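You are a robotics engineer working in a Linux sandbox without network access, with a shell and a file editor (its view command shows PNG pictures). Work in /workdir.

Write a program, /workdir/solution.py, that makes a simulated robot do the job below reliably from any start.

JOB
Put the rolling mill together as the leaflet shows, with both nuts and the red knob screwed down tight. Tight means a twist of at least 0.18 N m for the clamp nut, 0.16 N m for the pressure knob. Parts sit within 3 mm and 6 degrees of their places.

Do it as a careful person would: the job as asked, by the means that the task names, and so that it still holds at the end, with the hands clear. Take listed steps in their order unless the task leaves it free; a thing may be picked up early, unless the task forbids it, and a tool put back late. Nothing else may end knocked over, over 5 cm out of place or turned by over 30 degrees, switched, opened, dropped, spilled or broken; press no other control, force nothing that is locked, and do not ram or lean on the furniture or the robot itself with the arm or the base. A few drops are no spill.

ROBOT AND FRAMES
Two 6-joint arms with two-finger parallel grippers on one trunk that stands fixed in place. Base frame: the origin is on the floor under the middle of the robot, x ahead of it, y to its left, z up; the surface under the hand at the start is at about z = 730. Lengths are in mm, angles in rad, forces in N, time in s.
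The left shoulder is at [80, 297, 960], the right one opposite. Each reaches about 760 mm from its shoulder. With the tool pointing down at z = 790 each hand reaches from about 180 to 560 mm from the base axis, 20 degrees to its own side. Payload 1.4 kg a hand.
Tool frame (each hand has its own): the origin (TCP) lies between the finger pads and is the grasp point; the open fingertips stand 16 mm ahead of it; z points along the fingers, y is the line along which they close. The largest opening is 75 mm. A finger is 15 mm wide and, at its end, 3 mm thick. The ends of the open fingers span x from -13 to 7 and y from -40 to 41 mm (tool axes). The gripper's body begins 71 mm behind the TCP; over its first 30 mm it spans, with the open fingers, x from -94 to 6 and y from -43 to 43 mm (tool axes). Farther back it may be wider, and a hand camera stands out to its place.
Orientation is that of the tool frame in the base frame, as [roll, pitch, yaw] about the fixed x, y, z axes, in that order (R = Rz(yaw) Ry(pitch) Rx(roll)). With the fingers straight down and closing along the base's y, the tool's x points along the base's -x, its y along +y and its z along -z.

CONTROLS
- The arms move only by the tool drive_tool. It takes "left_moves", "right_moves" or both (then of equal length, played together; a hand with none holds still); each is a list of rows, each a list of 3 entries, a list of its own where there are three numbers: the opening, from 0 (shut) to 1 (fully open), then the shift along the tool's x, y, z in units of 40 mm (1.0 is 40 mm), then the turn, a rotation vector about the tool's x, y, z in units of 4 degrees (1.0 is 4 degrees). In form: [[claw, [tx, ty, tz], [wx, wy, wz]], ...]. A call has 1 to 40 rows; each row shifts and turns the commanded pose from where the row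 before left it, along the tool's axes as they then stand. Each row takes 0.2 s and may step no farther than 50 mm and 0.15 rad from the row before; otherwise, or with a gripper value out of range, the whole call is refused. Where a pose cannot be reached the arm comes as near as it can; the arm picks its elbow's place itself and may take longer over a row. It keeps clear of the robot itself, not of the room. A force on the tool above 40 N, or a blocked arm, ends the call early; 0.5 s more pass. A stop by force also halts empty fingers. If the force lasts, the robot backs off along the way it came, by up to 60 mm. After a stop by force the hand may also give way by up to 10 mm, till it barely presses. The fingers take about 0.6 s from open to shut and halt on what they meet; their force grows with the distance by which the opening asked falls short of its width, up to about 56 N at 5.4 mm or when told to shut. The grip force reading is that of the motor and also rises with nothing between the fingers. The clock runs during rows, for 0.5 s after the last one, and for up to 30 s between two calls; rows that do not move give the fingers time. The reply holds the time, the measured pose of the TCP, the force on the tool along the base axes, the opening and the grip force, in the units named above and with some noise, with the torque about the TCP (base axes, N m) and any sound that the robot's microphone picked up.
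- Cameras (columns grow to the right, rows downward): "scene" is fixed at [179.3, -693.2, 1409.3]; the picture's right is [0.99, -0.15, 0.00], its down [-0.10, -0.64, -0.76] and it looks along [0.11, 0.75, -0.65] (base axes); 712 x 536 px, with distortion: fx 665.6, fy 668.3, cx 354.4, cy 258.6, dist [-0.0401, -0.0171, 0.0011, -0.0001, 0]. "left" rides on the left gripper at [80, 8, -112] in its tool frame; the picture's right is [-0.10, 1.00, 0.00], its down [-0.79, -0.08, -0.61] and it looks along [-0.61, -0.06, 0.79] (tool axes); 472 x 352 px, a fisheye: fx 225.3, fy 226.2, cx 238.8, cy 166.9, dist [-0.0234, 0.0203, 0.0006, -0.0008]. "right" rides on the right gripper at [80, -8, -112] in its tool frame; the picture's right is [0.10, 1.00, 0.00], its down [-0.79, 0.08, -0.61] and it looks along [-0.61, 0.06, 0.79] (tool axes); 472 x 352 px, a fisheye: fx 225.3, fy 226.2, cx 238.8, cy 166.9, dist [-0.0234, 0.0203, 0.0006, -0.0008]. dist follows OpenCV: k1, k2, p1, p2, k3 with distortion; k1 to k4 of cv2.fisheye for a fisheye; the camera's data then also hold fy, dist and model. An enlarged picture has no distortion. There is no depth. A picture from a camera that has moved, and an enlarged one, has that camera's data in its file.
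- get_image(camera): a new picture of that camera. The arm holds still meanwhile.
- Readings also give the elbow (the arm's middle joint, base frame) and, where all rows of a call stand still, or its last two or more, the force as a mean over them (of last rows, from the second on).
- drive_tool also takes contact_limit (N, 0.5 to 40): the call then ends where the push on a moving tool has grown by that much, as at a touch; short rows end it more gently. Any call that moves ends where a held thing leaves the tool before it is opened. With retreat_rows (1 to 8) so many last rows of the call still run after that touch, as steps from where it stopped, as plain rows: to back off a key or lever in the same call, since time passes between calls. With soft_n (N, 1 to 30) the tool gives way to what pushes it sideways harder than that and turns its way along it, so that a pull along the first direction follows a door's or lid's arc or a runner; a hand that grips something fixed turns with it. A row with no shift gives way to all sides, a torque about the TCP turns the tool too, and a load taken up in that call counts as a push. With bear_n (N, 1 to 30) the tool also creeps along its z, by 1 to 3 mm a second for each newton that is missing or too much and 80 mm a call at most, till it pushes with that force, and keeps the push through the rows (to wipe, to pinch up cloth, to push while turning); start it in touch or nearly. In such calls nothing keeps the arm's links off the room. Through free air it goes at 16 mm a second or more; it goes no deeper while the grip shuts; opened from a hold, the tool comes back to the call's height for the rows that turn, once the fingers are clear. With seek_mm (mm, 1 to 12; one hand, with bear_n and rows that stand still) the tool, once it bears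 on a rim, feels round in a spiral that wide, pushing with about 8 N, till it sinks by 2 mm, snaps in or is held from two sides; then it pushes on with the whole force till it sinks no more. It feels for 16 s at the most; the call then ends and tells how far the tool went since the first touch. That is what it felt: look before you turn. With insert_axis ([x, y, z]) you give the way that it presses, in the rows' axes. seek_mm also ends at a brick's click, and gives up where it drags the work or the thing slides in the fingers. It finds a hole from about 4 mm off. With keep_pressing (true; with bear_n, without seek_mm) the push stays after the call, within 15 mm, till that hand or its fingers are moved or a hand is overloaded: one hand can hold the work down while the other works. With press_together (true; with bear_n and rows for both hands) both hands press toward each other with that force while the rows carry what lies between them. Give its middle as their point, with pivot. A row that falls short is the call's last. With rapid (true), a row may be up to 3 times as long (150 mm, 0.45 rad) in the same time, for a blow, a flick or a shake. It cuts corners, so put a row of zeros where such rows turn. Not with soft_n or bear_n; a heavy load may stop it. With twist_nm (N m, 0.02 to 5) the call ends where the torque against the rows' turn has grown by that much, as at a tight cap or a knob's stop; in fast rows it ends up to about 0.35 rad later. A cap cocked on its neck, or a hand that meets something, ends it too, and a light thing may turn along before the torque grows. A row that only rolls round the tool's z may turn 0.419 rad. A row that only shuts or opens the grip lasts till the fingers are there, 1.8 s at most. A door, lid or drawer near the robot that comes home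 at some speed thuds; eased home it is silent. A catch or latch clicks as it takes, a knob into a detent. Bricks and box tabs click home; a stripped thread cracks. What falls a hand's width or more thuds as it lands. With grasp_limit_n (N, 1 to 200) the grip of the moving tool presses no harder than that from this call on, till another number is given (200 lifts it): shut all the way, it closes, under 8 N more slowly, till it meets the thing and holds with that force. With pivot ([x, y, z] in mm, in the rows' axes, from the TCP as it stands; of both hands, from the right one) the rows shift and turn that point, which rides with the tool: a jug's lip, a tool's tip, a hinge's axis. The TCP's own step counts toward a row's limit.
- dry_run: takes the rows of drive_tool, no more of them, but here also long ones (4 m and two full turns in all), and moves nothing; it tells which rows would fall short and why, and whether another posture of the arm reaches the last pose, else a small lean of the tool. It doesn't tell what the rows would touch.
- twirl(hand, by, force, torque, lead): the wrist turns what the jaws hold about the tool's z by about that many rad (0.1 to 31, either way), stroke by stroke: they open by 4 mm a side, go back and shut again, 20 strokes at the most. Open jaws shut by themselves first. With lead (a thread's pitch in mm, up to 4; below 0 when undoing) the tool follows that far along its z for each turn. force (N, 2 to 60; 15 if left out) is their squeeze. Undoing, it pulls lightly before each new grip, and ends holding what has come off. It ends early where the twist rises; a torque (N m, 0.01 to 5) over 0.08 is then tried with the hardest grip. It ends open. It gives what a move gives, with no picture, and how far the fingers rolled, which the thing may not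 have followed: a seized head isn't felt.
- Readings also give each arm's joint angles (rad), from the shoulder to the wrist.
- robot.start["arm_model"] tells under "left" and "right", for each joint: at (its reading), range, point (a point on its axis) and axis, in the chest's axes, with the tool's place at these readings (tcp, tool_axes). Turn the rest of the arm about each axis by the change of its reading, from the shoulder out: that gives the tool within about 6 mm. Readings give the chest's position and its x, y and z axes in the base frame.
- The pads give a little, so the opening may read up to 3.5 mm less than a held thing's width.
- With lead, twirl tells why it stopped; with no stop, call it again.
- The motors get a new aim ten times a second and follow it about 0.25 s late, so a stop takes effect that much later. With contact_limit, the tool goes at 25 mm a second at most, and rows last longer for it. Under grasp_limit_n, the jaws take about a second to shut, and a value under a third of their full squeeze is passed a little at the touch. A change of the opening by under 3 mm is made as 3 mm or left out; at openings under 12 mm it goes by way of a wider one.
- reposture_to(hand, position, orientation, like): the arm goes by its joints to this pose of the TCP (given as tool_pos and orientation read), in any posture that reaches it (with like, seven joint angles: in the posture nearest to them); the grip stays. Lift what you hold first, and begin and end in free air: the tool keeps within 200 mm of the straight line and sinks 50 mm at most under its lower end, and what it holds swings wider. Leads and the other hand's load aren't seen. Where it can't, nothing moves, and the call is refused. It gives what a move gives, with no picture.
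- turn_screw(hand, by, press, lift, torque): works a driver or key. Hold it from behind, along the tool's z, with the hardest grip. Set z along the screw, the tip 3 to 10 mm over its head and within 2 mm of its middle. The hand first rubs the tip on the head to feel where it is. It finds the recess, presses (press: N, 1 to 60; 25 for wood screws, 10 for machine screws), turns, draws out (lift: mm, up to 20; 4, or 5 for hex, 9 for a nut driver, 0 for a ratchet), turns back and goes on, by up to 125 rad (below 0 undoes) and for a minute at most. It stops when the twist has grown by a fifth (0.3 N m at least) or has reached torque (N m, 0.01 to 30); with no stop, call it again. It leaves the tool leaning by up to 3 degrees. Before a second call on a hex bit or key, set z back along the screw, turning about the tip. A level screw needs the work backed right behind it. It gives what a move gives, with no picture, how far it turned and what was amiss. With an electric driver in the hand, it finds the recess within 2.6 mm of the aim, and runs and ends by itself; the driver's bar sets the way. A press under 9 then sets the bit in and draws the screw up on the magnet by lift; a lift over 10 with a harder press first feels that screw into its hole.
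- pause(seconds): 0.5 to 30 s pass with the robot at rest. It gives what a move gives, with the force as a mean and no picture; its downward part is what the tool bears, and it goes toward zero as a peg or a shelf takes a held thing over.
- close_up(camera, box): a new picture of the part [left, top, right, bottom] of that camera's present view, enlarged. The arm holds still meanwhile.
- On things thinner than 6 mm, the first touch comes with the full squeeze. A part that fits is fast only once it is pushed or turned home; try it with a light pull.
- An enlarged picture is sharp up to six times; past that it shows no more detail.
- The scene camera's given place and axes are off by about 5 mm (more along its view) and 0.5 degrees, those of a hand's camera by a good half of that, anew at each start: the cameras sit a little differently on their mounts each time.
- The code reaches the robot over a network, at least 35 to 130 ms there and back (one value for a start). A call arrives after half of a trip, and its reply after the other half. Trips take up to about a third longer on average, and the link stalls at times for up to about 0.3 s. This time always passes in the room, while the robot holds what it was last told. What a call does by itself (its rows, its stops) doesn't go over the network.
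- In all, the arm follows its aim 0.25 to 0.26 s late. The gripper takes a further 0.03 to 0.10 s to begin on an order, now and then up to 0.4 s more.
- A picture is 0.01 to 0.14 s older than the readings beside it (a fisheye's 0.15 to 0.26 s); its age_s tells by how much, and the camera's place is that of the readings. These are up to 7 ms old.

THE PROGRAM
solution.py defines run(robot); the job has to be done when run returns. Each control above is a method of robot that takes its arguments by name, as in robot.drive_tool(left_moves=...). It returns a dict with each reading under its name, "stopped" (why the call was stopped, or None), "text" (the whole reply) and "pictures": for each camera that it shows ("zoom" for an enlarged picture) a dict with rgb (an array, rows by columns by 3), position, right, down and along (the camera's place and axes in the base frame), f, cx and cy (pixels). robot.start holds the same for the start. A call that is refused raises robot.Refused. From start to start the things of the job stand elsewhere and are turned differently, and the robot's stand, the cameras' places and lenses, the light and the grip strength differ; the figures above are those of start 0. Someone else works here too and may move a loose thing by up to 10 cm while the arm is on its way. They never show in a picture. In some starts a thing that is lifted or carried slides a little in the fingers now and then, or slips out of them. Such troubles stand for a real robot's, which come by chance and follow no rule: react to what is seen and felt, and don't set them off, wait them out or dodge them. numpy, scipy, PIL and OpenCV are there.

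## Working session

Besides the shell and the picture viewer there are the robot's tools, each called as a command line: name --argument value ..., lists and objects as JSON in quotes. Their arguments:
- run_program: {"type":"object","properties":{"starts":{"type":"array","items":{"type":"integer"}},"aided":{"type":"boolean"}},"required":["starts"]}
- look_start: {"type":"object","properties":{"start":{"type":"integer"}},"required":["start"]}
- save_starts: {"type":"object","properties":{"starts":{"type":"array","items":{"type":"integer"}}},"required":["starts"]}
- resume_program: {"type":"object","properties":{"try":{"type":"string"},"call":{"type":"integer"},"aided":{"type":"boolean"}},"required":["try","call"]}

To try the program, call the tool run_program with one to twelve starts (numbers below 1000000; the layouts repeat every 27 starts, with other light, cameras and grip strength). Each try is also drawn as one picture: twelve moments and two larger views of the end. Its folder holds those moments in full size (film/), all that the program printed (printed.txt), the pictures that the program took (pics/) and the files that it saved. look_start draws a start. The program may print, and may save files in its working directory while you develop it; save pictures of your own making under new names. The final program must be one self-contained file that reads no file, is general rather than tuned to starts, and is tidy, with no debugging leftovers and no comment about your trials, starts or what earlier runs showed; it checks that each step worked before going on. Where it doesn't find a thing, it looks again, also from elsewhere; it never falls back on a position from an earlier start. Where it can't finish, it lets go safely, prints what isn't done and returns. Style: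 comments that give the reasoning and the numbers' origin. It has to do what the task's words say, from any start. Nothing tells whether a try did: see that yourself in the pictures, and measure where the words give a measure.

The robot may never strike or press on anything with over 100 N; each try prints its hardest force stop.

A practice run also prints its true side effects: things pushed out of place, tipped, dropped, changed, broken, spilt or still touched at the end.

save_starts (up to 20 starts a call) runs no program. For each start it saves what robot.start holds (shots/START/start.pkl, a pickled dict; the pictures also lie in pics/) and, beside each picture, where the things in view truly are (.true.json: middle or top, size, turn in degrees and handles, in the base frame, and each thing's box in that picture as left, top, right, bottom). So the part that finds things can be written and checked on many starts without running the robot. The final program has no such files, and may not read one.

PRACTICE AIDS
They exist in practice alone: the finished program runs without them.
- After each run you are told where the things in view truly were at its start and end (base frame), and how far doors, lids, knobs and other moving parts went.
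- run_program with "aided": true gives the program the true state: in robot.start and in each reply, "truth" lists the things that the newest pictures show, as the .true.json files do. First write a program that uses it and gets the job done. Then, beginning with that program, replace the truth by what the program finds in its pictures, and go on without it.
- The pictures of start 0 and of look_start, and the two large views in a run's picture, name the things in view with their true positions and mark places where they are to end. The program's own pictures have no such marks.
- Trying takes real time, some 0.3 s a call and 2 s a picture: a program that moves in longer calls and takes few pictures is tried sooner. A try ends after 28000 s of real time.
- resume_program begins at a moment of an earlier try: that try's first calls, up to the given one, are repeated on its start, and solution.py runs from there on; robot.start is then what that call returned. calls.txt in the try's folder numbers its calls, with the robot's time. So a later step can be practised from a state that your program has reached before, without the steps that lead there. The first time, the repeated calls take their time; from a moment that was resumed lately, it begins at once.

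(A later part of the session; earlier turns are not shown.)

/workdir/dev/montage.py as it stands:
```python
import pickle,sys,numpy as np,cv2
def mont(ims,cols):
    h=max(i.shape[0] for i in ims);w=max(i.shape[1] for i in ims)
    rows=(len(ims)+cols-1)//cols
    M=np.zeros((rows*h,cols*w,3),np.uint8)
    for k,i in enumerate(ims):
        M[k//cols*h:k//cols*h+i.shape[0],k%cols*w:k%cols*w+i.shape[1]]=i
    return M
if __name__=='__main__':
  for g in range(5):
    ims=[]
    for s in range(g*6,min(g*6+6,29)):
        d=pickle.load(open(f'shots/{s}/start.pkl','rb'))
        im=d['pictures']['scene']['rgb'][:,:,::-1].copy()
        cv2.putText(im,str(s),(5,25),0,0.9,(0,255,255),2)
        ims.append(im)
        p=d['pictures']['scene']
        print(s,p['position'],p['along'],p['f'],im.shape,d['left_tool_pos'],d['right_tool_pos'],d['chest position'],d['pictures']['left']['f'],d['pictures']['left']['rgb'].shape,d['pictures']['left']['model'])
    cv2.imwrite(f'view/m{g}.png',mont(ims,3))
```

```bash
cd /workdir && cat src/f_plan.py src/g_shop.py
```

```text
# ----------------------------------------------------------------------------------------------
# Choosing how to take a part: one grip has to work both where the part lies and where it goes.
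# Where none does, the part is set down on the way, turned over or within the other arm's reach.
# ----------------------------------------------------------------------------------------------

@functools.cache
def grips_of(kind):
    """Tool poses in the part's frame that hold it well, with the width between the pads and a cost."""
    shape, found, done = kind.shape, [], []
    step = 3 if shape.radius < 56 else 4
    for direction, width in kind.spans:
        axes = swing(Y, direction)
        plane = square_grid(shape.radius + 10, 1.5) @ axes[:, ::2].T
        borne = [(shape.distance(plane + s * (width / 2 - 0.15) * direction) < 0)
                 & (shape.distance(plane + s * (width / 2 + 0.5) * direction) > 0) for s in BOTH]
        touch = plane[borne[0] & borne[1]]
        touch = touch[np.random.default_rng(0).permutation(len(touch))[:400]]
        places = square_grid(shape.radius + 15, step)
        for R in (axes @ rot_y(angle) @ flip for angle in range(0, 360, 15) for flip in (np.eye(3), HALF_TURN)):
            if any(abs(kind.twins[:, :3, :3] @ R - other).max((1, 2)).min() < 0.01 for other in done):
                continue
            done.append(R)
            points, skin = (touch @ R)[:, ::2], shape.skin @ R
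            near = places[cdist(places, points).min(1) < 15]
            x, z = np.moveaxis(points - near[:, None], -1, 0)
            on_pad = (z < 14) & (z > -10) & (x < 5.5) & (x > finger_cut(z)[0] + 1)
            count = on_pad.sum(1, keepdims=True) + 1e-9
            middle = on_pad @ points / count
            spread = np.sqrt(np.maximum(on_pad @ points ** 2 / count - middle ** 2, 0).sum(1)) + 1e-9
            depth = 16 - (middle - near)[:, 1]
            # Nothing wider than the grip may lie under the fingers, and nothing may reach the palm.
            x, z = np.moveaxis(skin[abs(skin[:, 1]) > width / 2 + 0.8][:, ::2] - near[:, None], -1, 0)
            clear = ~((z < 18) & (x < 8.5) & (x > finger_cut(z)[0] - 2)).any(1) & (skin[:, 2].min() - near[:, 1] > -55)
            # A broad patch near the part's middle keeps it from swivelling, and one well inside the tips from popping out.
            cost = 4 / spread + norm(middle, axis=1) * math.sqrt(kind.grams) / 250 + 0.25 * np.maximum(8 - depth, 0)
            cost += abs(near[:, 0] - middle[:, 0] - 3) / 20
            cost[~clear | (spread < 1.7) | (count[:, 0] < 4) | (depth < 4.5)] = np.inf
            # Keep the best and then those farthest from the ones kept: cramped places need the odd ones.
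            good = np.flatnonzero(cost < min(4, cost.min() + 1.6))
            apart = np.full(len(good), 99.0)
            for _ in range(min(20, len(good))):
                k = good[(apart / (0.6 + cost[good] - cost.min())).argmax()]
                found.append((pose(R, R[:, ::2] @ near[k]), width, cost[k]))
                apart = np.minimum(apart, norm(near[good] - near[k], axis=1))
    return [np.array(column) for column in zip(*found)]


def square_grid(reach, step):
    line = np.arange(-(reach // step), reach // step + 1) * step
    return np.stack(np.meshgrid(line, line), -1).reshape(-1, 2)


def stations_on(corners, step):
    """Points along a broken line, the corners among them."""
    return np.vstack([corners[0]] + [np.linspace(a, b, 1 + math.ceil(norm(b - a) / step))[1:]
                                     for a, b in zip(corners, corners[1:])])


# The corners of fingers, body and camera: whichever way the hand is held, one of them is the lowest.
GRIPPER_CORNERS = np.vstack([FINGERS[-1].hull, FINGERS[1].hull, GRIPPER_BODY.hull, box(62, 106, -29, 29, -140, -96)])
LIFT = np.array([8 * Z, 45 * Z])


class Stop:
    """A pose at which a part is taken or left, with the cost of every grip there for both arms.

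    Costs start as what the joints alone say; check() adds what things in the way say."""

    def __init__(self, kind, T, arms, obstacles, grips, seat=None, toll=0.0, goal=False):
        self.kind, self.T, self.arms, self.obstacles, self.grips = kind, T, arms, obstacles, grips
        self.seat, self.toll, self.goal, self.moves = seat, toll, goal, {}
        self.way, self.slides = (seat.way, range(0, seat.slide + 1, 6)) if seat else (LIFT, [0])
        tools = T @ kind.twins[:, None] @ grips[0]
        sunk = (tools[..., 2, :3] @ GRIPPER_CORNERS.T).min(-1) + tools[..., 2, 3] - abs(tools[..., 2, 1]) * grips[1] / 2
        hopeful = (sunk > min(ground_level(T[:3, 3]), apply(T, kind.shape.hull)[:, 2].min()) - 1) & (tools[..., 2, 2] < 0.1)
        tools, self.cost = tools[hopeful], np.full((2,) + hopeful.shape, np.inf, np.float32)
        lifted = tools.copy()
        lifted[:, :3, 3] += self.way[-1]
        for k, arm in enumerate(arms):
            room = np.minimum(joint_room(arm.reach(tools)), joint_room(arm.reach(lifted)))
            self.cost[k][hopeful] = np.where(room > 0.07, 0.12 / np.maximum(room, 0.07) + 1.2 * (1 + tools[:, 2, 2]), np.inf)

    def clearance(self, k, tool, offsets, opening):
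        arm, room = self.arms[k], 10.0
        for by in offsets:
            q = arm.reach(shifted(tool, by))
            room = self.obstacles[k].arm_clearance(arm, q, opening, cap=room) if joint_room(q) > 0.05 else -1
            if room < 2:
                break
        return room

    def check(self, k, twin, grip):
        tool, width = self.T @ self.kind.twins[twin] @ self.grips[0][grip], self.grips[1][grip]
        best = (np.inf, None)
        for slide in self.slides:
            end = slide * Z
            corners = [end] + [corner for corner in self.way if not slide or corner[2] > slide]
            carried = self.clearance(k, tool, stations_on(corners, 10), width)
            if carried < 2:
                continue
            # Coming to a part takes more room than letting go of it.
            for spare in (16, 7) if self.seat else (22, 14, 9):
                opening = min(width + spare, FULL_OPENING)
                for back in (-50 * tool[:3, 2], unit(self.way[0]) * 50):
                    offsets = stations_on([end, end + back], 10)
                    room = self.clearance(k, tool, offsets, opening)
                    if room >= 2 and self.passes_part(tool, offsets - end, opening):
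                        extra = 5 / carried + 5 / room - 1 + slide / 8 + (3 if self.seat else 12) / spare
                        best = min(best, (extra, Move(self, self.arms[k], tool, width, opening, back, slide)),
                                   key=lambda option: option[0])
                        break
            if best[0] < 1.5 + slide / 8:
                break
        self.cost[k, twin, grip] += best[0]
        self.moves[k, twin, grip] = best[1]

    def passes_part(self, tool, offsets, opening):
        centres, radii = gripper_balls(opening)
        centres = apply(inv(self.T), apply(tool, centres) + offsets[1:, None])
        return (self.kind.shape.distance(centres.reshape(-1, 3)).reshape(centres.shape[:2]) - radii).min() > 0.5


# The tool's pose on the part, the opening for coming and going, the way back from there, and how far the part sinks.
Move = collections.namedtuple('Move', 'stop arm tool width opening back slide')


class InHand:
    """Stands for the first stop when the part is already held: only the last of the grips is open to it."""
    toll, goal = 0.0, False

    def __init__(self, arm_number, grips):
        self.cost = np.full((2, 1, len(grips[1])), np.inf, np.float32)
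        self.cost[arm_number, 0, -1] = 0
        self.moves = {(arm_number, 0, len(grips[1]) - 1): None}


def best_route(stops, grip_costs, most_legs):
    """Cheapest chain of carries from the first stop to a goal: its cost, and the two moves of each leg.

    Only the chain that looks cheapest is checked against obstacles; that repeats until it stays the cheapest."""
    table = np.array([stop.cost.min(1) for stop in stops])              # stop, arm, grip
    tolls, goals = np.array([stop.toll for stop in stops]), np.array([stop.goal for stop in stops])
    for _ in range(20000):
        ahead = np.where(goals, tolls, np.inf)
        tables = []
        for _ in range(most_legs):
            leaving = table + ahead[:, None, None].astype(np.float32)
            tables.append((leaving.argmin(0), table + leaving.min(0) + grip_costs))
            ahead = np.where(goals, 0, tables[-1][1].min((1, 2))) + tolls
        if not np.isfinite(ahead[0]):
            return np.inf, []
        here, legs, unchecked = 0, [], []
        for targets, totals in tables[::-1]:
            if not goals[here]:
                k, grip = np.unravel_index(totals[here].argmin(), totals[here].shape)
                ends = [(i, (k, stops[i].cost[k, :, grip].argmin(), grip)) for i in (here, targets[k, grip])]
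                unchecked += [(i, key) for i, key in ends if key not in stops[i].moves]
                here = ends[1][0]
                legs.append([stops[i].moves.get(key) for i, key in ends])
        if not unchecked:
            return ahead[0], legs
        # The stops at both ends are the cramped ones; sifting them first saves most of the work.
        i, (k, _, grip) = min(unchecked, key=lambda u: 0 < u[0] < len(stops) - 1)
        while (key := (k, stops[i].cost[k, :, grip].argmin(), grip)) not in stops[i].moves and np.isfinite(stops[i].cost[key]):
            stops[i].check(*key)
        table[i, k, grip] = stops[i].cost[k, :, grip].min()
    return np.inf, []


# ----------------------------------------------------------------------------------------------
# The workplace: both arms, what is known to be where, and how to get a look at it.
# The world's origin is the mill frame's, so every sight of the frame also calibrates an arm.
# ----------------------------------------------------------------------------------------------

OPEN_FINGERS = Shape(finger_pieces(1, FULL_OPENING) + finger_pieces(-1, FULL_OPENING))
# The middle of the band that a hand camera sees past its own fingers, in tool axes.
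CLEAR_SIGHT = rot_y(-14) @ Z
# Hands travel above this, in case a part lies where none was seen.
LOW_THINGS = Shape([box(-205, 600, -540, 590, -60, 28)], step=500)


def calibrate(arm):
    """Joint offsets and base pose that best explain where the arm's camera saw the frame from."""
    q, seen = np.array([s[0] for s in arm.sightings]), [s[1] for s in arm.sightings]

    def base(x):
        return shifted(turned(arm.rough_base, rot(x[9:]), np.zeros(3)), x[6:9])

    def misfit(x):
        cameras = base(x) @ forward(q + x[:6], arm.side)[0] @ arm.mount
        # What the model leaves over is about 1 mm and 0.25 degrees.
        errors = np.array([offset(a, b) for a, b in zip(cameras, seen)]) / np.repeat([1.0, 0.0044], 3)
        return np.r_[errors.ravel(), x / [0.01, 0.02, 0.02, 0.04, 0.04, 0.05, 30, 30, 5, 0.008, 0.008, 0.08]]

    x = least_squares(misfit, arm.solution, loss='soft_l1', f_scale=2, x_scale='jac').x
    arm.solution, arm.offsets, arm.base, arm.usual_base = x, x[:6], base(x), base(x)


def viewpoints(arm, target, distances, slant=20.0):
    """Joint angles from which the camera sees a point past the fingers, with the direction of each sight
    and a cost that favours the first distance, the given slant (degrees) and room in the joints."""
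    sights = [rot_z(a) @ rot_y(t) for t in (8, 20, 32, 44, 56) for a in range(0, 360, 20)]
    axes = np.array([S @ DOWN @ rot_z(r) @ swing(CLEAR_SIGHT, Z) for S in sights for r in range(0, 360, 20)])
    sight = axes @ CLEAR_SIGHT
    found = []
    for rank, distance in enumerate(distances):
        T = np.tile(np.eye(4), (len(axes), 1, 1))
        T[:, :3, :3], T[:, :3, 3] = axes, target - distance * sight - axes @ arm.mount[:3, 3]
        q = arm.reach(T)
        ok = joint_room(q) > 0.06
        cost = rank + abs(np.degrees(np.arccos(-sight[:, 2])) - slant) / 15 + 0.1 / np.maximum(joint_room(q), 0.06)
        found.append((q[ok], sight[ok], cost[ok]))
    return [np.concatenate(column) for column in zip(*found)]


class Part:
    """A part as it was last seen.  sure: from close by.  grip: its pose in the tool frame while it is held."""

    def __init__(self, kind, T, sure=False):
        self.kind, self.T, self.sure, self.grip, self.seat = kind, T, sure, None, None


class Shop:
    def __init__(self, robot):
        self.robot = robot
        self.arms = [Arm(robot, 'left'), Arm(robot, 'right')]
        self.parts, self.scenery, self.hunches = [], [], []

    def other(self, arm):
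        return self.arms[self.arms[0] is arm]

    def things(self, without=()):
        return self.scenery + [(p.kind.shape, p.T) for p in self.parts if p.grip is None and p not in without]

    def obstacles(self, arm, without=(), alone=False, extra=()):
        """All that the arm must keep off; alone leaves out the other arm, which can be moved away."""
        # Fingertips may come closer to the ground than to other things: its height is sure, and a touch is harmless.
        things = [(shape, shifted(T, -2 * Z) if shape in (TABLE, MAT) else T) for shape, T in self.things(without)]
        things += [(BENCH, arm.base), *extra]
        if alone:
            return Obstacles(things)
        other = self.other(arm)
        centres, radii = other.link_balls(other.q)
        hand = apply(other.tool(), [(-44, 0, -70), (-10, 0, -10), (30, 0, -120), (84, 0, -118), (-44, 0, -130)])
        return Obstacles(things, (np.vstack([centres, hand]), np.r_[radii, 85, 52, 35, 32, 45]))

    def back_out(self, arm):
        """Leaves a cramped place by the way that was kept for that."""
        while arm.way_out:
            arm.glide(arm.way_out.pop(0), 6)

    def travel(self, arm, goal):
        """Moves an arm, and what it holds, to joint angles by a free way."""
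        self.back_out(arm)
        arm.regain_aim()
        arm.base = arm.usual_base
        load = None if arm.held is None else apply(arm.held.grip, arm.held.kind.shape.skin)
        obstacles = self.obstacles(arm, extra=[(LOW_THINGS, HERE)])
        way = find_way(arm.q, goal, lambda q: obstacles.arm_clearance(arm, q, arm.opening, load, cap=60))
        arm.follow(np.vstack([paced(way, 45 if load is None else 32), goal]))

    def park(self, arm):
        """Folds an arm up over its own end of the bench."""
        home = np.array([0.25 * arm.side, -0.35, 1.35, 1.35, 0, 0])
        if joint_distance(arm.q, home) > 40:
            self.travel(arm, home)

    def go_see(self, arm, target, distances, slant=20.0, unlike=(), part=None):
        """Takes an arm to a good place for seeing a point; unlike lists sight directions to keep away from."""
        q, sight, cost = viewpoints(arm, target, distances, slant)
        cost += joint_distance(q, arm.q) / 500
        for direction in unlike:
            cost += 4 * np.exp(-np.arccos(np.clip(sight @ direction, -1, 1)) / 0.35)
        obstacles = self.obstacles(arm)
        blockers = [thing for thing in self.things([part]) if thing[0] not in (TABLE, MAT)] + [(BENCH, arm.base)]
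        points = None if part is None else apply(part.T, part.kind.shape.skin[::len(part.kind.shape.skin) // 30])
        best = (np.inf, None)
        for k in np.argsort(cost)[:600]:
            if cost[k] >= best[0]:
                break
            eye, hidden = arm.camera(q[k])[:3, 3], 0
            if points is not None:
                hidden = np.any([s.hides(apply(inv(T), eye), apply(inv(T), points)) for s, T in blockers], 0).mean()
            if cost[k] + 12 * hidden < best[0] and obstacles.arm_clearance(arm, q[k], arm.opening) >= 28:
                best = (cost[k] + 12 * hidden, k)
        if best[1] is None:
            raise Setback(f'the {arm.name} camera cannot get a sight there')
        self.travel(arm, q[best[1]])
        return sight[best[1]]

    # -- getting one's bearings

    def get_bearings(self):
        """Finds the frame, then each camera's place on its hand and each arm's true joint angles."""
        for arm in self.arms:
            arm.base = arm.usual_base = pose(p=[0, 0, -730 + TABLE_Z])
        # Until things have been seen, all the table is taken to be piled as high as the frame.
        self.scenery = [(Shape([box(170, 1000, -900, 900, -60, 150), box(590, 1000, -900, 900, 150, 260)], step=900), HERE)]
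        for arm in self.arms[::-1]:
            self.park(arm)
        found = self.find_frame()
        for arm in self.arms:
            arm.base = arm.usual_base = arm.rough_base = inv(found) @ arm.base
            arm.sightings, arm.solution = [], np.zeros(12)
        unseen = Shape([box(-205, 260, -540, 590, TABLE_Z, 115), prism([(205, 0), (355, 265), (460, 0)], -290, 290)], step=900)
        self.scenery = [(TABLE, HERE), (MAT, HERE), (WALL, HERE), (FRAME, HERE), (unseen, HERE)]
        for arm in self.arms:
            self.calibrate_arm(arm)
            self.park(arm)

    def find_frame(self):
        """The frame is the largest green thing; its edges tell it from the bridge plate and the leaflet."""
        for x, y in ((420, 60), (420, -160), (420, 280), (540, 60), (300, 60)):
            arm = self.arms[y < 0]
            target = np.array([x, y, 0.0])
            self.go_see(arm, target, (480, 420), slant=25)
            view = arm.look(target + box(-170, 170, -220, 220, 0, 0))
            red, green, blue = np.moveaxis(cv2.blur(view.rgb.astype(np.float32), (5, 5)) + 5, -1, 0)
            _, _, stats, middles = cv2.connectedComponentsWithStats((green > 1.1 * red).astype(np.uint8))
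            best = (0.45, None)
            for k in 1 + np.argsort(-stats[1:, cv2.CC_STAT_AREA])[:3]:
                centre = view.on_level(middles[k], 35)
                if stats[k, cv2.CC_STAT_AREA] < 3000 * view.scale(centre) ** 2:
                    continue
                tries = [slide_into_place(FRAME, pose(rot_z(yaw), centre - [0, 0, 35]), view, 45)[0]
                         for yaw in range(-40, 41, 4)]
                for T in tries:
                    T = fit(FRAME, T, [view], stiffness(20, 5), (5, 3, 2, 1))[0]
                    best = max(best, (edge_match(FRAME, T, view)[0], T), key=lambda b: b[0])
            self.park(arm)
            if best[1] is not None:
                R = best[1][:3, :3]
                return pose(swing(R[:, 2], Z) @ R, best[1][:3, 3] * [1, 1, 0])
        raise Setback('the frame of the mill was not found')

    def calibrate_arm(self, arm):
        """Looks at the frame in eight postures as unlike each other as can be, and at its own fingers."""
        q, _, cost = viewpoints(arm, np.array([0, -10, 55]), (330, 390, 280), slant=25)
        obstacles, used, fingers = self.obstacles(arm), [], []
        while len(arm.sightings) < 8:
            if len(used) == 16:
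                raise Setback(f'the {arm.name} camera cannot make out the frame')
            novelty = np.min([norm((q - u) * [2, 1, 1, 1, 1, 0.6], axis=1) for u in used], 0) if used else 0
            # The readings may be 3 cm off at first, hence the wide berth.
            k = next(k for k in np.argsort(0.1 * cost - novelty) if obstacles.arm_clearance(arm, q[k], 75, cap=50) >= 50)
            used.append(q[k])
            self.travel(arm, q[k])
            if len(fingers) < 4:
                view = arm.look(apply(arm.tool(), box(-30, 10, -62, 62, -45, 22)))
                view.T, view.blockers = arm.given_mount, [(GRIPPER_BODY, HERE)]
                fingers.append(view)
                guess = slide_into_place(OPEN_FINGERS, HERE, view, 7)[0] if len(fingers) == 1 else guess
                guess = fit(OPEN_FINGERS, guess, fingers, stiffness(3, 0.3), (3, 2, 1, 0.5), expected=HERE, limit=800)[0]
                arm.mount = inv(guess) @ arm.given_mount
            doubt = 45 if len(arm.sightings) < 3 else 20
            view = arm.look(FRAME.hull + np.sign(FRAME.hull - FRAME.middle) * doubt / 3)
            fits = [fit(FRAME, T, [view], stiffness(20, 5), (4, 3, 2, 1, 0.5))[0]
                    for T in slide_into_place(FRAME, HERE, view, doubt, rolls=(-6, -4, -2, 0, 2, 4, 6), count=4)]
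            match, T = max(((edge_match(FRAME, T, view)[0], T) for T in fits), key=lambda f: f[0], default=(0, None))
            if match > 0.5:
                arm.sightings.append((view.q, inv(T) @ view.T))
                calibrate(arm)

    # -- finding parts

    def loose(self):
        return [part for part in self.parts if part.seat is None and part.grip is None]

    def unseated_kinds(self):
        kinds = list(KIT)
        for part in self.parts:
            if part not in self.loose():
                kinds.remove(part.kind)
        return kinds

    def landmarks(self, parts):
        return [thing for thing in self.scenery if thing[0] is LEAFLET] + [(part.kind.shape, part.T) for part in parts]

    def survey(self, slant=20):
        """Looks over the whole table with both cameras, and notes what was seen but not made out as hunches."""
        views = []
        for arm, rows in zip(self.arms, ((425, 255, 85), (-425, -255, -85))):
            self.park(self.other(arm))
            for k, y in enumerate(rows):
                for x in (-100, 30, 160)[::-1 if k % 2 else 1]:
                    with contextlib.suppress(Setback):
                        self.go_see(arm, np.array([x, y, 0.0]), (380, 430, 330), slant)
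                        views.append(arm.look(lathe([(145, 10)], at=(x, y, 0))))
                        register(views[-1])
        if not self.landmarks([]):
            self.scenery = [(TABLE, HERE), (MAT, HERE), (WALL, HERE), (FRAME, HERE), (LEAFLET, find_leaflet(views))]
        seated = [part for part in self.parts if part.seat]
        self.parts = seated + [Part(guess.kind, guess.T) for guess in search(views, self.unseated_kinds(), self.landmarks(seated))]
        for view in views:
            weigh_pixels(view, self.landmarks(self.parts))
        self.hunches = [(colour, place) for colour in ('red', 'yellow', 'green', 'grey') for place in likely_places(views, colour)]
        return views

    def inspect(self, spot, radius, suspect=None):
        """Looks closely at a spot from two sides, and replaces what was believed to lie there by what does."""
        arms = sorted(self.arms, key=lambda arm: norm(apply(inv(arm.base), spot)[:2] - [60, 300 * arm.side]))
        region, views = lathe([(radius, -8), (0.7 * radius, 0.7 * radius)], at=spot, sides=8), []
        others = [part for part in self.parts if part is not suspect and part.grip is None]
        for arm in arms:
            sights = []
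            with contextlib.suppress(Setback):
                self.park(self.other(arm))
                while len(views) < 2:
                    sights.append(self.go_see(arm, spot, np.array([170, 220, 270, 330]) + 1.2 * radius, 28, sights, suspect))
                    views.append(arm.look(region))
                    register(views[-1])
            if len(views) == 2:
                break
        if not views:
            raise Setback('no camera can get a sight of the place')
        settled = [part for part in others if part.seat or norm(part.T[:3, 3] - spot) > radius]
        for view in views:
            view.blockers += [(FRAME, HERE)] + self.landmarks([part for part in settled if part.seat])
        found = search(views, self.unseated_kinds(), self.landmarks(settled), lambda place: norm((place - spot)[:2]) < radius)
        found = [refine(guess, views) for guess in found if min(coverage(v, guess.kind.shape, guess.T) for v in views) > 0.6]
        found = [Part(guess.kind, guess.T, sure=True) for guess in found if guess.match > 0.45]
        self.parts = [part for part in self.parts if part is not suspect and (
            part not in self.loose() or all(overlap(part, new) < 0.45 for new in found))] + found
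        self.hunches = [hunch for hunch in self.hunches if norm((hunch[1] - spot)[:2]) > 0.7 * radius]
        return views, found
```

```bash
cd /workdir && cat src/h_work.py dev/hook_dev.py dev/lib.py dev/build.py dev/cfg.json
```

```text
# ----------------------------------------------------------------------------------------------
# The assembly: find a part, take it, line it up by sight, put it in, and see that it sits.
# ----------------------------------------------------------------------------------------------

def note(*words):
    pass


class Fitter(Shop):

    # -- choosing

    def find(self, kind):
        """A loose part of a kind, seen from close by."""
        for slant in (None, 35, 10):
            if slant:
                self.survey(slant)
            for _ in range(30):
                known = [part for part in self.loose() if part.kind is kind]
                colour = 'grey' if kind.colour == 'dark' else kind.colour
                hunches = [place for other, place in self.hunches if other == colour]
                # A part that was only seen from afar may have been taken for another of its colour.
                alike = [part for part in self.loose() if not part.sure and part.kind.colour in (colour, kind.colour)]
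                if any(part.sure for part in known):
                    return next(part for part in known if part.sure)
                if known or alike and len(hunches) < 3:
                    self.check_on(min(known or alike, key=lambda part: norm(part.T[:3, 3])))
                elif hunches:
                    self.inspect(hunches[0], 60)
                else:
                    break
        raise Setback(f'no {kind.name} was found')

    def check_on(self, part):
        """Looks where a part should be and, if nothing is there, as far round as it may have been moved."""
        spot, radius = apply(part.T, part.kind.shape.middle), part.kind.shape.radius
        if not self.inspect(spot, radius + 18, part)[1]:
            self.inspect(spot, radius + 110)

    def free_spots(self, part, keep_off):
        """Places on the mat, well apart, with the most room round them."""
        spots = np.array([(x, y, 0.0) for x in range(-130, 131, 10) for y in range(-320, 301, 10)])
        others = [apply(T, shape.skin) for shape, T in self.things([part]) if shape not in (TABLE, MAT, WALL)]
        room = cKDTree(np.vstack([*others, *keep_off, MAT.point[MAT.point[:, 2] > 1]])[:, :2]).query(spots[:, :2])[0]
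        room = np.minimum(room - part.kind.shape.radius, 1.5 * np.minimum(spots - MAT.low, MAT.high - spots)[:, :2].min(1) - 30)
        merit, found = np.where(room > 8, np.minimum(room, 50) - norm(spots, axis=1) / 20, -np.inf), []
        while len(found) < 7 and np.isfinite(merit.max()):
            found.append(spots[merit.argmax()])
            merit[norm(spots - found[-1], axis=1) < 80] = -np.inf
        return found

    def route(self, part, seat, ignoring=(), keep_off=()):
        """Cost and legs of the best way to get a part to a seat or, with none, just out of the way."""
        kind, grips = part.kind, grips_of(part.kind)
        obstacles = [self.obstacles(arm, [part, *ignoring], alone=True) for arm in self.arms]
        holder = next((k for k, arm in enumerate(self.arms) if arm.held is part), None)
        if holder is not None:
            own = [inv(part.grip)[None], np.array([part.width]), np.zeros(1)]
            grips = [np.concatenate(pair) for pair in zip(grips, own)]

        def ends(grips):
            first = Stop(kind, part.T, self.arms, obstacles, grips) if holder is None else InHand(holder, grips)
            return first, [Stop(kind, seat.T, self.arms, obstacles, grips, seat, goal=True)] if seat else []

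        first, last = ends(grips if holder is None else own)
        cost, legs = best_route([first, *last], (grips if holder is None else own)[2], 1)
        if cost > 14:
            first, last = (first, last) if holder is None else ends(grips)
            layovers = [Stop(kind, shifted(pose(rot_z(yaw)) @ rest, spot), self.arms, obstacles, grips, None, 5 + k, not seat)
                        for spot in self.free_spots(part, keep_off) for k, rest in enumerate(kind.rests[:kind.steady])
                        for yaw in range(0, kind.period(rest), 30)]
            cost, legs = best_route([first, *layovers, *last], grips[2], 4)
        return cost, legs

    # -- handling

    def watch(self, arm, part, reach):
        """Fits a lying part anew from where the hand is, so that the arm's own errors drop out."""
        shape = part.kind.shape
        view = arm.look(apply(part.T, shape.hull + np.sign(shape.hull - shape.middle) * reach / 2))
        view.blockers += [(FRAME, HERE)] + [(p.kind.shape, p.T) for p in self.parts if p is not part and p.grip is None]
        T, match, length = follow_up(view, shape, part.T, stiffness(reach / 2.5, 2.5), reach)
        note('watch', view, [(shape, T)], match, length, offset(T, part.T))
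        if match < 0.4:
            part.sure = False
            raise Setback(f'the {part.kind.name} is not where it was')
        part.T = part.kind.nearest(T, part.T)

    def feel(self, arm):
        """Fits the held part in the hand.  The pads fix it along their closing line; it may have slid between them."""
        part, tool = arm.held, arm.tool()
        if arm.opening < part.width - 7:
            raise Setback(f'the {part.kind.name} is not in the hand')
        shape, T = part.kind.shape, tool @ part.grip
        view = arm.look(apply(T, shape.hull + np.sign(shape.hull - shape.middle) * 4))
        swivelled = [turned(T, rot(tool[:3, 1] * angle), tool[:3, 3]) for angle in (-0.3, -0.12, 0.12, 0.3)]
        found, match, length = follow_up(view, shape, T, stiffness([4, 1.5, 4], [3, 8, 3], tool[:3, :3]), 7, swivelled)
        note('feel', view, [(shape, found)], match, length, offset(inv(tool) @ found, part.grip))
        if match < 0.35:
            raise Setback(f'the {part.kind.name} cannot be made out in the hand')
        part.grip = inv(tool) @ part.kind.nearest(found, T)

    def take_bearing(self, arm, near):
        """Corrects the arm's pose, for its present posture, by a sight of the frame."""
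        points = FRAME.point[norm(FRAME.point - near, axis=1) < 110]
        view = arm.look(points[np.isin(np.arange(len(points)), np.argsort(-apply(inv(arm.camera()), points)[:, 2])[:-len(points) // 10])])
        view.blockers += [(p.kind.shape, p.T if p.grip is None else arm.tool() @ p.grip) for p in self.parts]
        T, match, length = follow_up(view, FRAME, HERE, stiffness(3, 0.7), 6)
        note('bearing', view, [(FRAME, T)], match, length, offset(T, HERE))
        if match > 0.4 and length > 60:
            arm.base = inv(T) @ arm.base

    def take(self, part, move):
        arm, kind = move.arm, part.kind
        hold = inv(part.T) @ move.tool
        self.park(self.other(arm))
        arm.asked_opening = move.opening
        self.travel(arm, arm.reach(shifted(move.tool, move.back)))
        self.watch(arm, part, 10)
        arm.way_out = [shifted(part.T @ hold, move.back)]
        # Line up with the fingertips just short of the part, then go in in one straight run.
        short = min(40, 24 - apply(inv(hold), kind.shape.skin)[:, 2].min()) * unit(move.back)
        arm.glide(shifted(part.T @ hold, short), 6)
        for _ in range(3):
            arm.settle(shifted(part.T @ hold, short))
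            self.watch(arm, part, 6)
            miss = gap(arm.tool(), shifted(part.T @ hold, short))
            note('hover', miss)
            if miss[0] < min(2.0, 0.25 * (move.opening - move.width)) and miss[1] < 2.5:
                break
        arm.glide(part.T @ hold, 3)
        self.watch(arm, part, 6)
        note('at grip', offset(arm.tool(), part.T @ hold))
        if gap(arm.tool(), part.T @ hold)[0] > 5:
            raise Setback(f'the hand did not get round the {kind.name}')
        arm.jaws(0, 5)
        note('width', arm.opening, move.width)
        if abs(arm.opening - move.width + 2) > 5:
            arm.jaws(move.opening)
            part.sure = False
            raise Setback(f'the fingers did not close squarely on the {kind.name}')
        # Closing squares the part to the pads, as in the grip that was planned.
        grip = inv(arm.tool()) @ part.T
        planned = inv(hold)
        part.grip = pose(swing(grip[:3, :3] @ planned[1, :3], Y) @ grip[:3, :3], grip[:3, 3] * [1, 0, 1] + planned[1, 3] * Y)
        arm.held, part.width = part, move.width
        arm.way_out = [shifted(arm.tool(), corner) for corner in move.stop.way]
        self.back_out(arm)
        self.feel(arm)

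    def line_up(self, arm, goal, seat, within):
        """Brings the held part to a pose, by sight of it and of the frame, and returns the tool's pose for that."""
        part = arm.held
        for _ in range(5):
            arm.settle(goal @ inv(part.grip))
            self.feel(arm)
            if seat:
                self.take_bearing(arm, seat.T[:3, 3])
            miss = gap(arm.tool() @ part.grip, goal)
            note('lined up', offset(arm.tool() @ part.grip, goal), arm.sag * 1000)
            if miss[0] < within and miss[1] < 1.2 * within:
                break

    def advance(self, arm, goal):
        """Moves the held part straight to a pose in short runs; how far short it stopped where something holds it."""
        start = arm.tool() @ arm.held.grip
        length, way = gap(start, goal)[0], unit(goal[:3, 3] - start[:3, 3])
        for done in [*np.arange(13, length - 4, 22), length]:
            target = shifted(goal, (done - length) * way) @ inv(arm.held.grip)
            arm.follow(arm.line(target, 2.5 if done <= 13 else 3.5))
            behind = (target[:3, 3] - arm.tool()[:3, 3]) @ way
            note('advance', done, offset(arm.tool(), target))
            if behind > 3:
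                arm.shake(target)
                behind = (target[:3, 3] - arm.tool()[:3, 3]) @ way
                note('shaken', offset(arm.tool(), target))
                if behind > 3:
                    return length - done + behind
        return behind

    def leave(self, move):
        arm, stop, part = move.arm, move.stop, move.arm.held
        place = move.tool @ part.grip
        poses = [shifted(place, corner) for corner in stop.way[::-1] if not move.slide or corner[2] > move.slide + 5]
        poses.append(shifted(place, move.slide * Z))
        self.travel(arm, arm.reach(poses[0] @ inv(part.grip)))
        arm.way_out = [arm.tool()]
        self.feel(arm)
        arm.glide(poses[1] @ inv(part.grip), 6)
        for hover, goal in zip(poses[1:], poses[2:]):
            arm.way_out.insert(0, hover @ inv(part.grip))
            for attempt in range(4):
                self.line_up(arm, hover, stop.seat, 0.8 if stop.seat else 2.0)
                short = self.advance(arm, goal)
                if short <= 3 or not stop.seat:
                    break
                arm.glide(hover @ inv(part.grip), 4)
            else:
                raise Setback(f'the {part.kind.name} does not go in')
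        self.let_go(arm, move)
        part.T, part.seat, part.sure = place, stop.seat, False
        self.back_out(arm)

    def let_go(self, arm, move):
        part = arm.held
        part.T, part.grip, arm.held = arm.tool() @ part.grip, None, None
        arm.drive([arm.q + arm.sag] * 2)
        arm.jaws(move.opening)
        arm.way_out = [shifted(arm.tool(), move.back)]

    def verify(self, arm, part):
        """Whether a part that was just let go sits in its place."""
        shape, seat = part.kind.shape, part.seat
        self.take_bearing(arm, seat.T[:3, 3])
        view = arm.look(apply(part.T, shape.hull + np.sign(shape.hull - shape.middle) * 8))
        view.blockers += [(FRAME, HERE)] + [(p.kind.shape, p.T) for p in self.parts if p is not part]
        T, match, length = follow_up(view, shape, part.T, stiffness(3, 3), 8)
        note('verify', view, [(shape, T)], match, length, offset(T, part.T))
        return True

    def install(self, seat):
        for _ in range(10):
            try:
                part = next((arm.held for arm in self.arms if arm.held), None) or self.find(seat.kind)
                cost, legs = self.route(part, seat)
                note('route', cost, legs)
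                if not legs:
                    raise Setback(f'no way to take the {seat.kind.name} was found')
                take, leave = legs[0]
                if take:
                    self.take(part, take)
                    continue
                self.leave(leave)
                if part.seat and self.verify(leave.arm, part):
                    return True
            except Setback as setback:
                print(setback)
                self.recover()
        return False

    def recover(self):
        for arm in self.arms:
            part = arm.held
            if part and arm.opening < part.width - 7:
                part.T, part.grip, part.sure, arm.held = part.kind.resting(np.eye(3), arm.tool()[:3, 3] * [1, 1, 0]), None, False, None
            self.back_out(arm)
import pickle,traceback,sys,time,os,json
np.set_printoptions(precision=1,suppress=True,linewidth=200)
CFG=json.load(open('/workdir/dev/cfg.json'))
LOG=open('log.txt','w',buffering=1);COUNT=[0];SHOP=[None];CALLS=[0];T0=time.time()
def pack(v): return dict(png=cv2.imencode('.png',v.rgb)[1],T=v.T,f=v.f,centre=v.centre,blockers=[T for _,T in v.blockers[:3]],arm='')
def tell(m): return 'hand' if m is None else '%s tilt%.0f x%s w%.0f+%.0f s%d @%s'%(m.arm.name[0],np.degrees(np.arccos(-m.tool[2,2])),np.round(m.tool[:3,0],1),m.width,m.opening-m.width,m.slide,m.tool[:3,3].round())
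def overlay(view,items):
    im=view.rgb[:,:,::-1].copy()
    for sh,T in items:
        for (u,v) in view.edges(sh,T,3000)[2]: cv2.circle(im,(int(u*16),int(v*16)),9,(255,0,255),-1,cv2.LINE_AA,4)
    return im
def fmt(w):
    if isinstance(w,np.ndarray) and w.shape==(6,) and abs(w[3:]).max()<.7: return str(w*[1,1,1,57.3,57.3,57.3])
    if isinstance(w,(float,np.floating)): return '%.2f'%w
    if isinstance(w,tuple): return ' '.join(map(fmt,w))
    return str(w)
def note(tag,*w):
    if w and isinstance(w[0],View):
        COUNT[0]+=1;im=overlay(w[0],w[1]);cv2.putText(im,f'{COUNT[0]} {tag}',(3,16),0,.6,(0,255,255),1);os.makedirs('v',exist_ok=True);cv2.imwrite(f'v/{COUNT[0]}.jpg',im)
        pickle.dump(dict(pack(w[0]),blockers=[(NAMES.get(id(s)),T) for s,T in w[0].blockers],items=[(NAMES.get(id(s)),T) for s,T in w[1]]),open(f'v/{COUNT[0]}.pkl','wb'));w=('#%d'%COUNT[0],)+w[2:]
    if tag=='route': w=(w[0],' | '.join(tell(a)+' > '+tell(b) for a,b in w[1]))
    print(f'c{CALLS[0]}',tag,*map(fmt,w),file=LOG)
NAMES={id(k.shape):k.name for k in KIT};NAMES.update({id(FRAME):'FRAME',id(GRIPPER_BODY):'body',id(FINGERS[-1]):'f-1',id(FINGERS[1]):'f1',id(LEAFLET):'LEAFLET',id(FIXTURES):'FIXTURES'})
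class Counted:
    def __init__(s,r): s.r=r;s.start=r.start;s.Refused=r.Refused;s.last=r.start
    def __getattr__(s,n):
        f=getattr(s.r,n)
        def g(**k):
            CALLS[0]+=1;x=f(**k);s.last=x
            if x.get('stopped') or n in('twirl','reposture_to'): note('REPLY',n,x['text'][:CFG.get('text',300)].replace('\n','; '))
            elif 'sound' in x['text'].lower() or 'microphone' in x['text'].lower(): note('SOUND',[l for l in x['text'].split('\n') if 'sound' in l.lower() or 'microphone' in l.lower()])
            return x
        return g
class Dev(Fitter):
    def inspect(s,spot,radius,suspect=None):
        views,found=super().inspect(spot,radius,suspect)
        for v in views: note('inspect',v,[(p.kind.shape,p.T) for p in found])
        note('found',spot.round(),radius,[(p.kind.name,p.T[:3,3].round(),p.T[2,:3].round(2)) for p in found],'%.0f'%(time.time()-T0));return views,found
    def survey(s,*a):
        views=super().survey(*a)
        pickle.dump(dict(views=[pack(v) for v in views],bases=[a.base for a in s.arms],cal=[(a.offsets,a.mount) for a in s.arms]),open('survey.pkl','wb'))
        note('survey',len(s.parts),'missing',[k.name for k in dict.fromkeys(KIT) if sum(p.kind is k for p in s.parts)<KIT.count(k)],len(s.hunches),'%.0f'%(time.time()-T0))
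def save(shop,k):
    A=[{n:v for n,v in a.__dict__.items() if n not in('robot','reply','lens','held')} for a in shop.arms]
    pickle.dump(dict(arms=A,leaflet=shop.scenery[-1][1],hunches=shop.hunches,step=k,parts=[(p.kind.name,p.T,p.sure,None if p.seat is None else SEATS.index(p.seat)) for p in shop.parts]),open(f'state{k}.pkl','wb'))
    note('STEP',k,SEATS[k].kind.name if k<16 else 'end','%.0f'%(time.time()-T0))
def load(robot,path):
    S=pickle.load(open(path,'rb'));pics=pickle.load(open('/workdir/shots/0/start.pkl','rb'))['pictures']
    lens=path.rsplit('/',1)[0]+'/lens.pkl';robot.start=dict(robot.start,pictures=pickle.load(open(lens,'rb')))
    shop=Dev(robot)
    for a,d in zip(shop.arms,S['arms']): a.__dict__.update(d)
    shop.scenery=[(TABLE,HERE),(MAT,HERE),(WALL,HERE),(FRAME,HERE),(LEAFLET,S['leaflet'])];shop.hunches=S['hunches'];K={k.name:k for k in KIT}
    for n,T,sure,k in S['parts']:
        p=Part(K[n],T,sure);shop.parts.append(p)
        if k is not None: p.seat=SEATS[k];SEATS[k].part=p
    return shop,S['step']
SEATS=leaflet_steps()
def run(robot):
  try:
    robot=Counted(robot)
    if CFG.get('state') and robot.start['clock']>0: shop,first=load(robot,CFG['state'])
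    else:
        shop=Dev(robot);first=0;shop.get_bearings();shop.survey()
    pickle.dump(robot.start['pictures'],open('lens.pkl','wb'))
    if CFG.get('script'):
        exec(open(CFG['script']).read(),globals(),locals());return
    for k in range(first,CFG.get('last',16)):
        if k in CFG.get('skip',[]): continue
        save(shop,k)
        if not shop.install(SEATS[k]): print('FAILED',k);break
    else: save(shop,k+1)
  except Exception: traceback.print_exc(file=sys.stdout)
import sys,pickle,time,glob,json
sys.path.insert(0,'/workdir/dev')
import base as B
from montage import mont
for _f in sorted(glob.glob('/workdir/src/*.py')): exec(compile(open(_f).read(),_f,'exec'))
np.set_printoptions(precision=2,suppress=True,linewidth=170)
def draw(view,items,k=1,col=(255,0,255),blockers=False):
    im=cv2.resize(view.rgb[:,:,::-1],None,fx=k,fy=k,interpolation=cv2.INTER_CUBIC)
    keep=view.blockers
    if not blockers: view.blockers=[]
    for it in items:
        px=view.edges(it[0],it[1],3000)[2]
        for (u,v) in (px+.5)*k-.5: cv2.circle(im,(int(u*16),int(v*16)),8,it[2] if len(it)>2 else col,-1,cv2.LINE_AA,4)
    view.blockers=keep
    return im
def label(im,t): cv2.putText(im,str(t),(3,14),0,.5,(0,255,255),1);return im
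def out(ims,cols,name='a'): cv2.imwrite(f'/workdir/view/{name}.png',mont(ims,cols))
def unpack(d):
    v=View(dict(rgb=cv2.imdecode(d['png'],1),f=d['f'],cx=d['centre'][0],cy=d['centre'][1]),d['T'])
    v.blockers=list(zip([GRIPPER_BODY,FINGERS[-1],FINGERS[1]],d['blockers']));v.arm=d['arm'];return v
def survey(s,run='01[45]'):
    S=pickle.load(open(glob.glob(f'/workdir/runs/{run}_start{s}/survey.pkl')[-1],'rb'));return [unpack(d) for d in S['views']]
import glob,sys
s=''.join(open(f).read() for f in sorted(glob.glob('/workdir/src/*.py')))
for extra in sys.argv[1:]: s+='\n\n'+open(f'/workdir/dev/{extra}.py').read()
compile(s,'solution.py','exec');open('/workdir/solution.py','w').write(s)
{"last":2}
```

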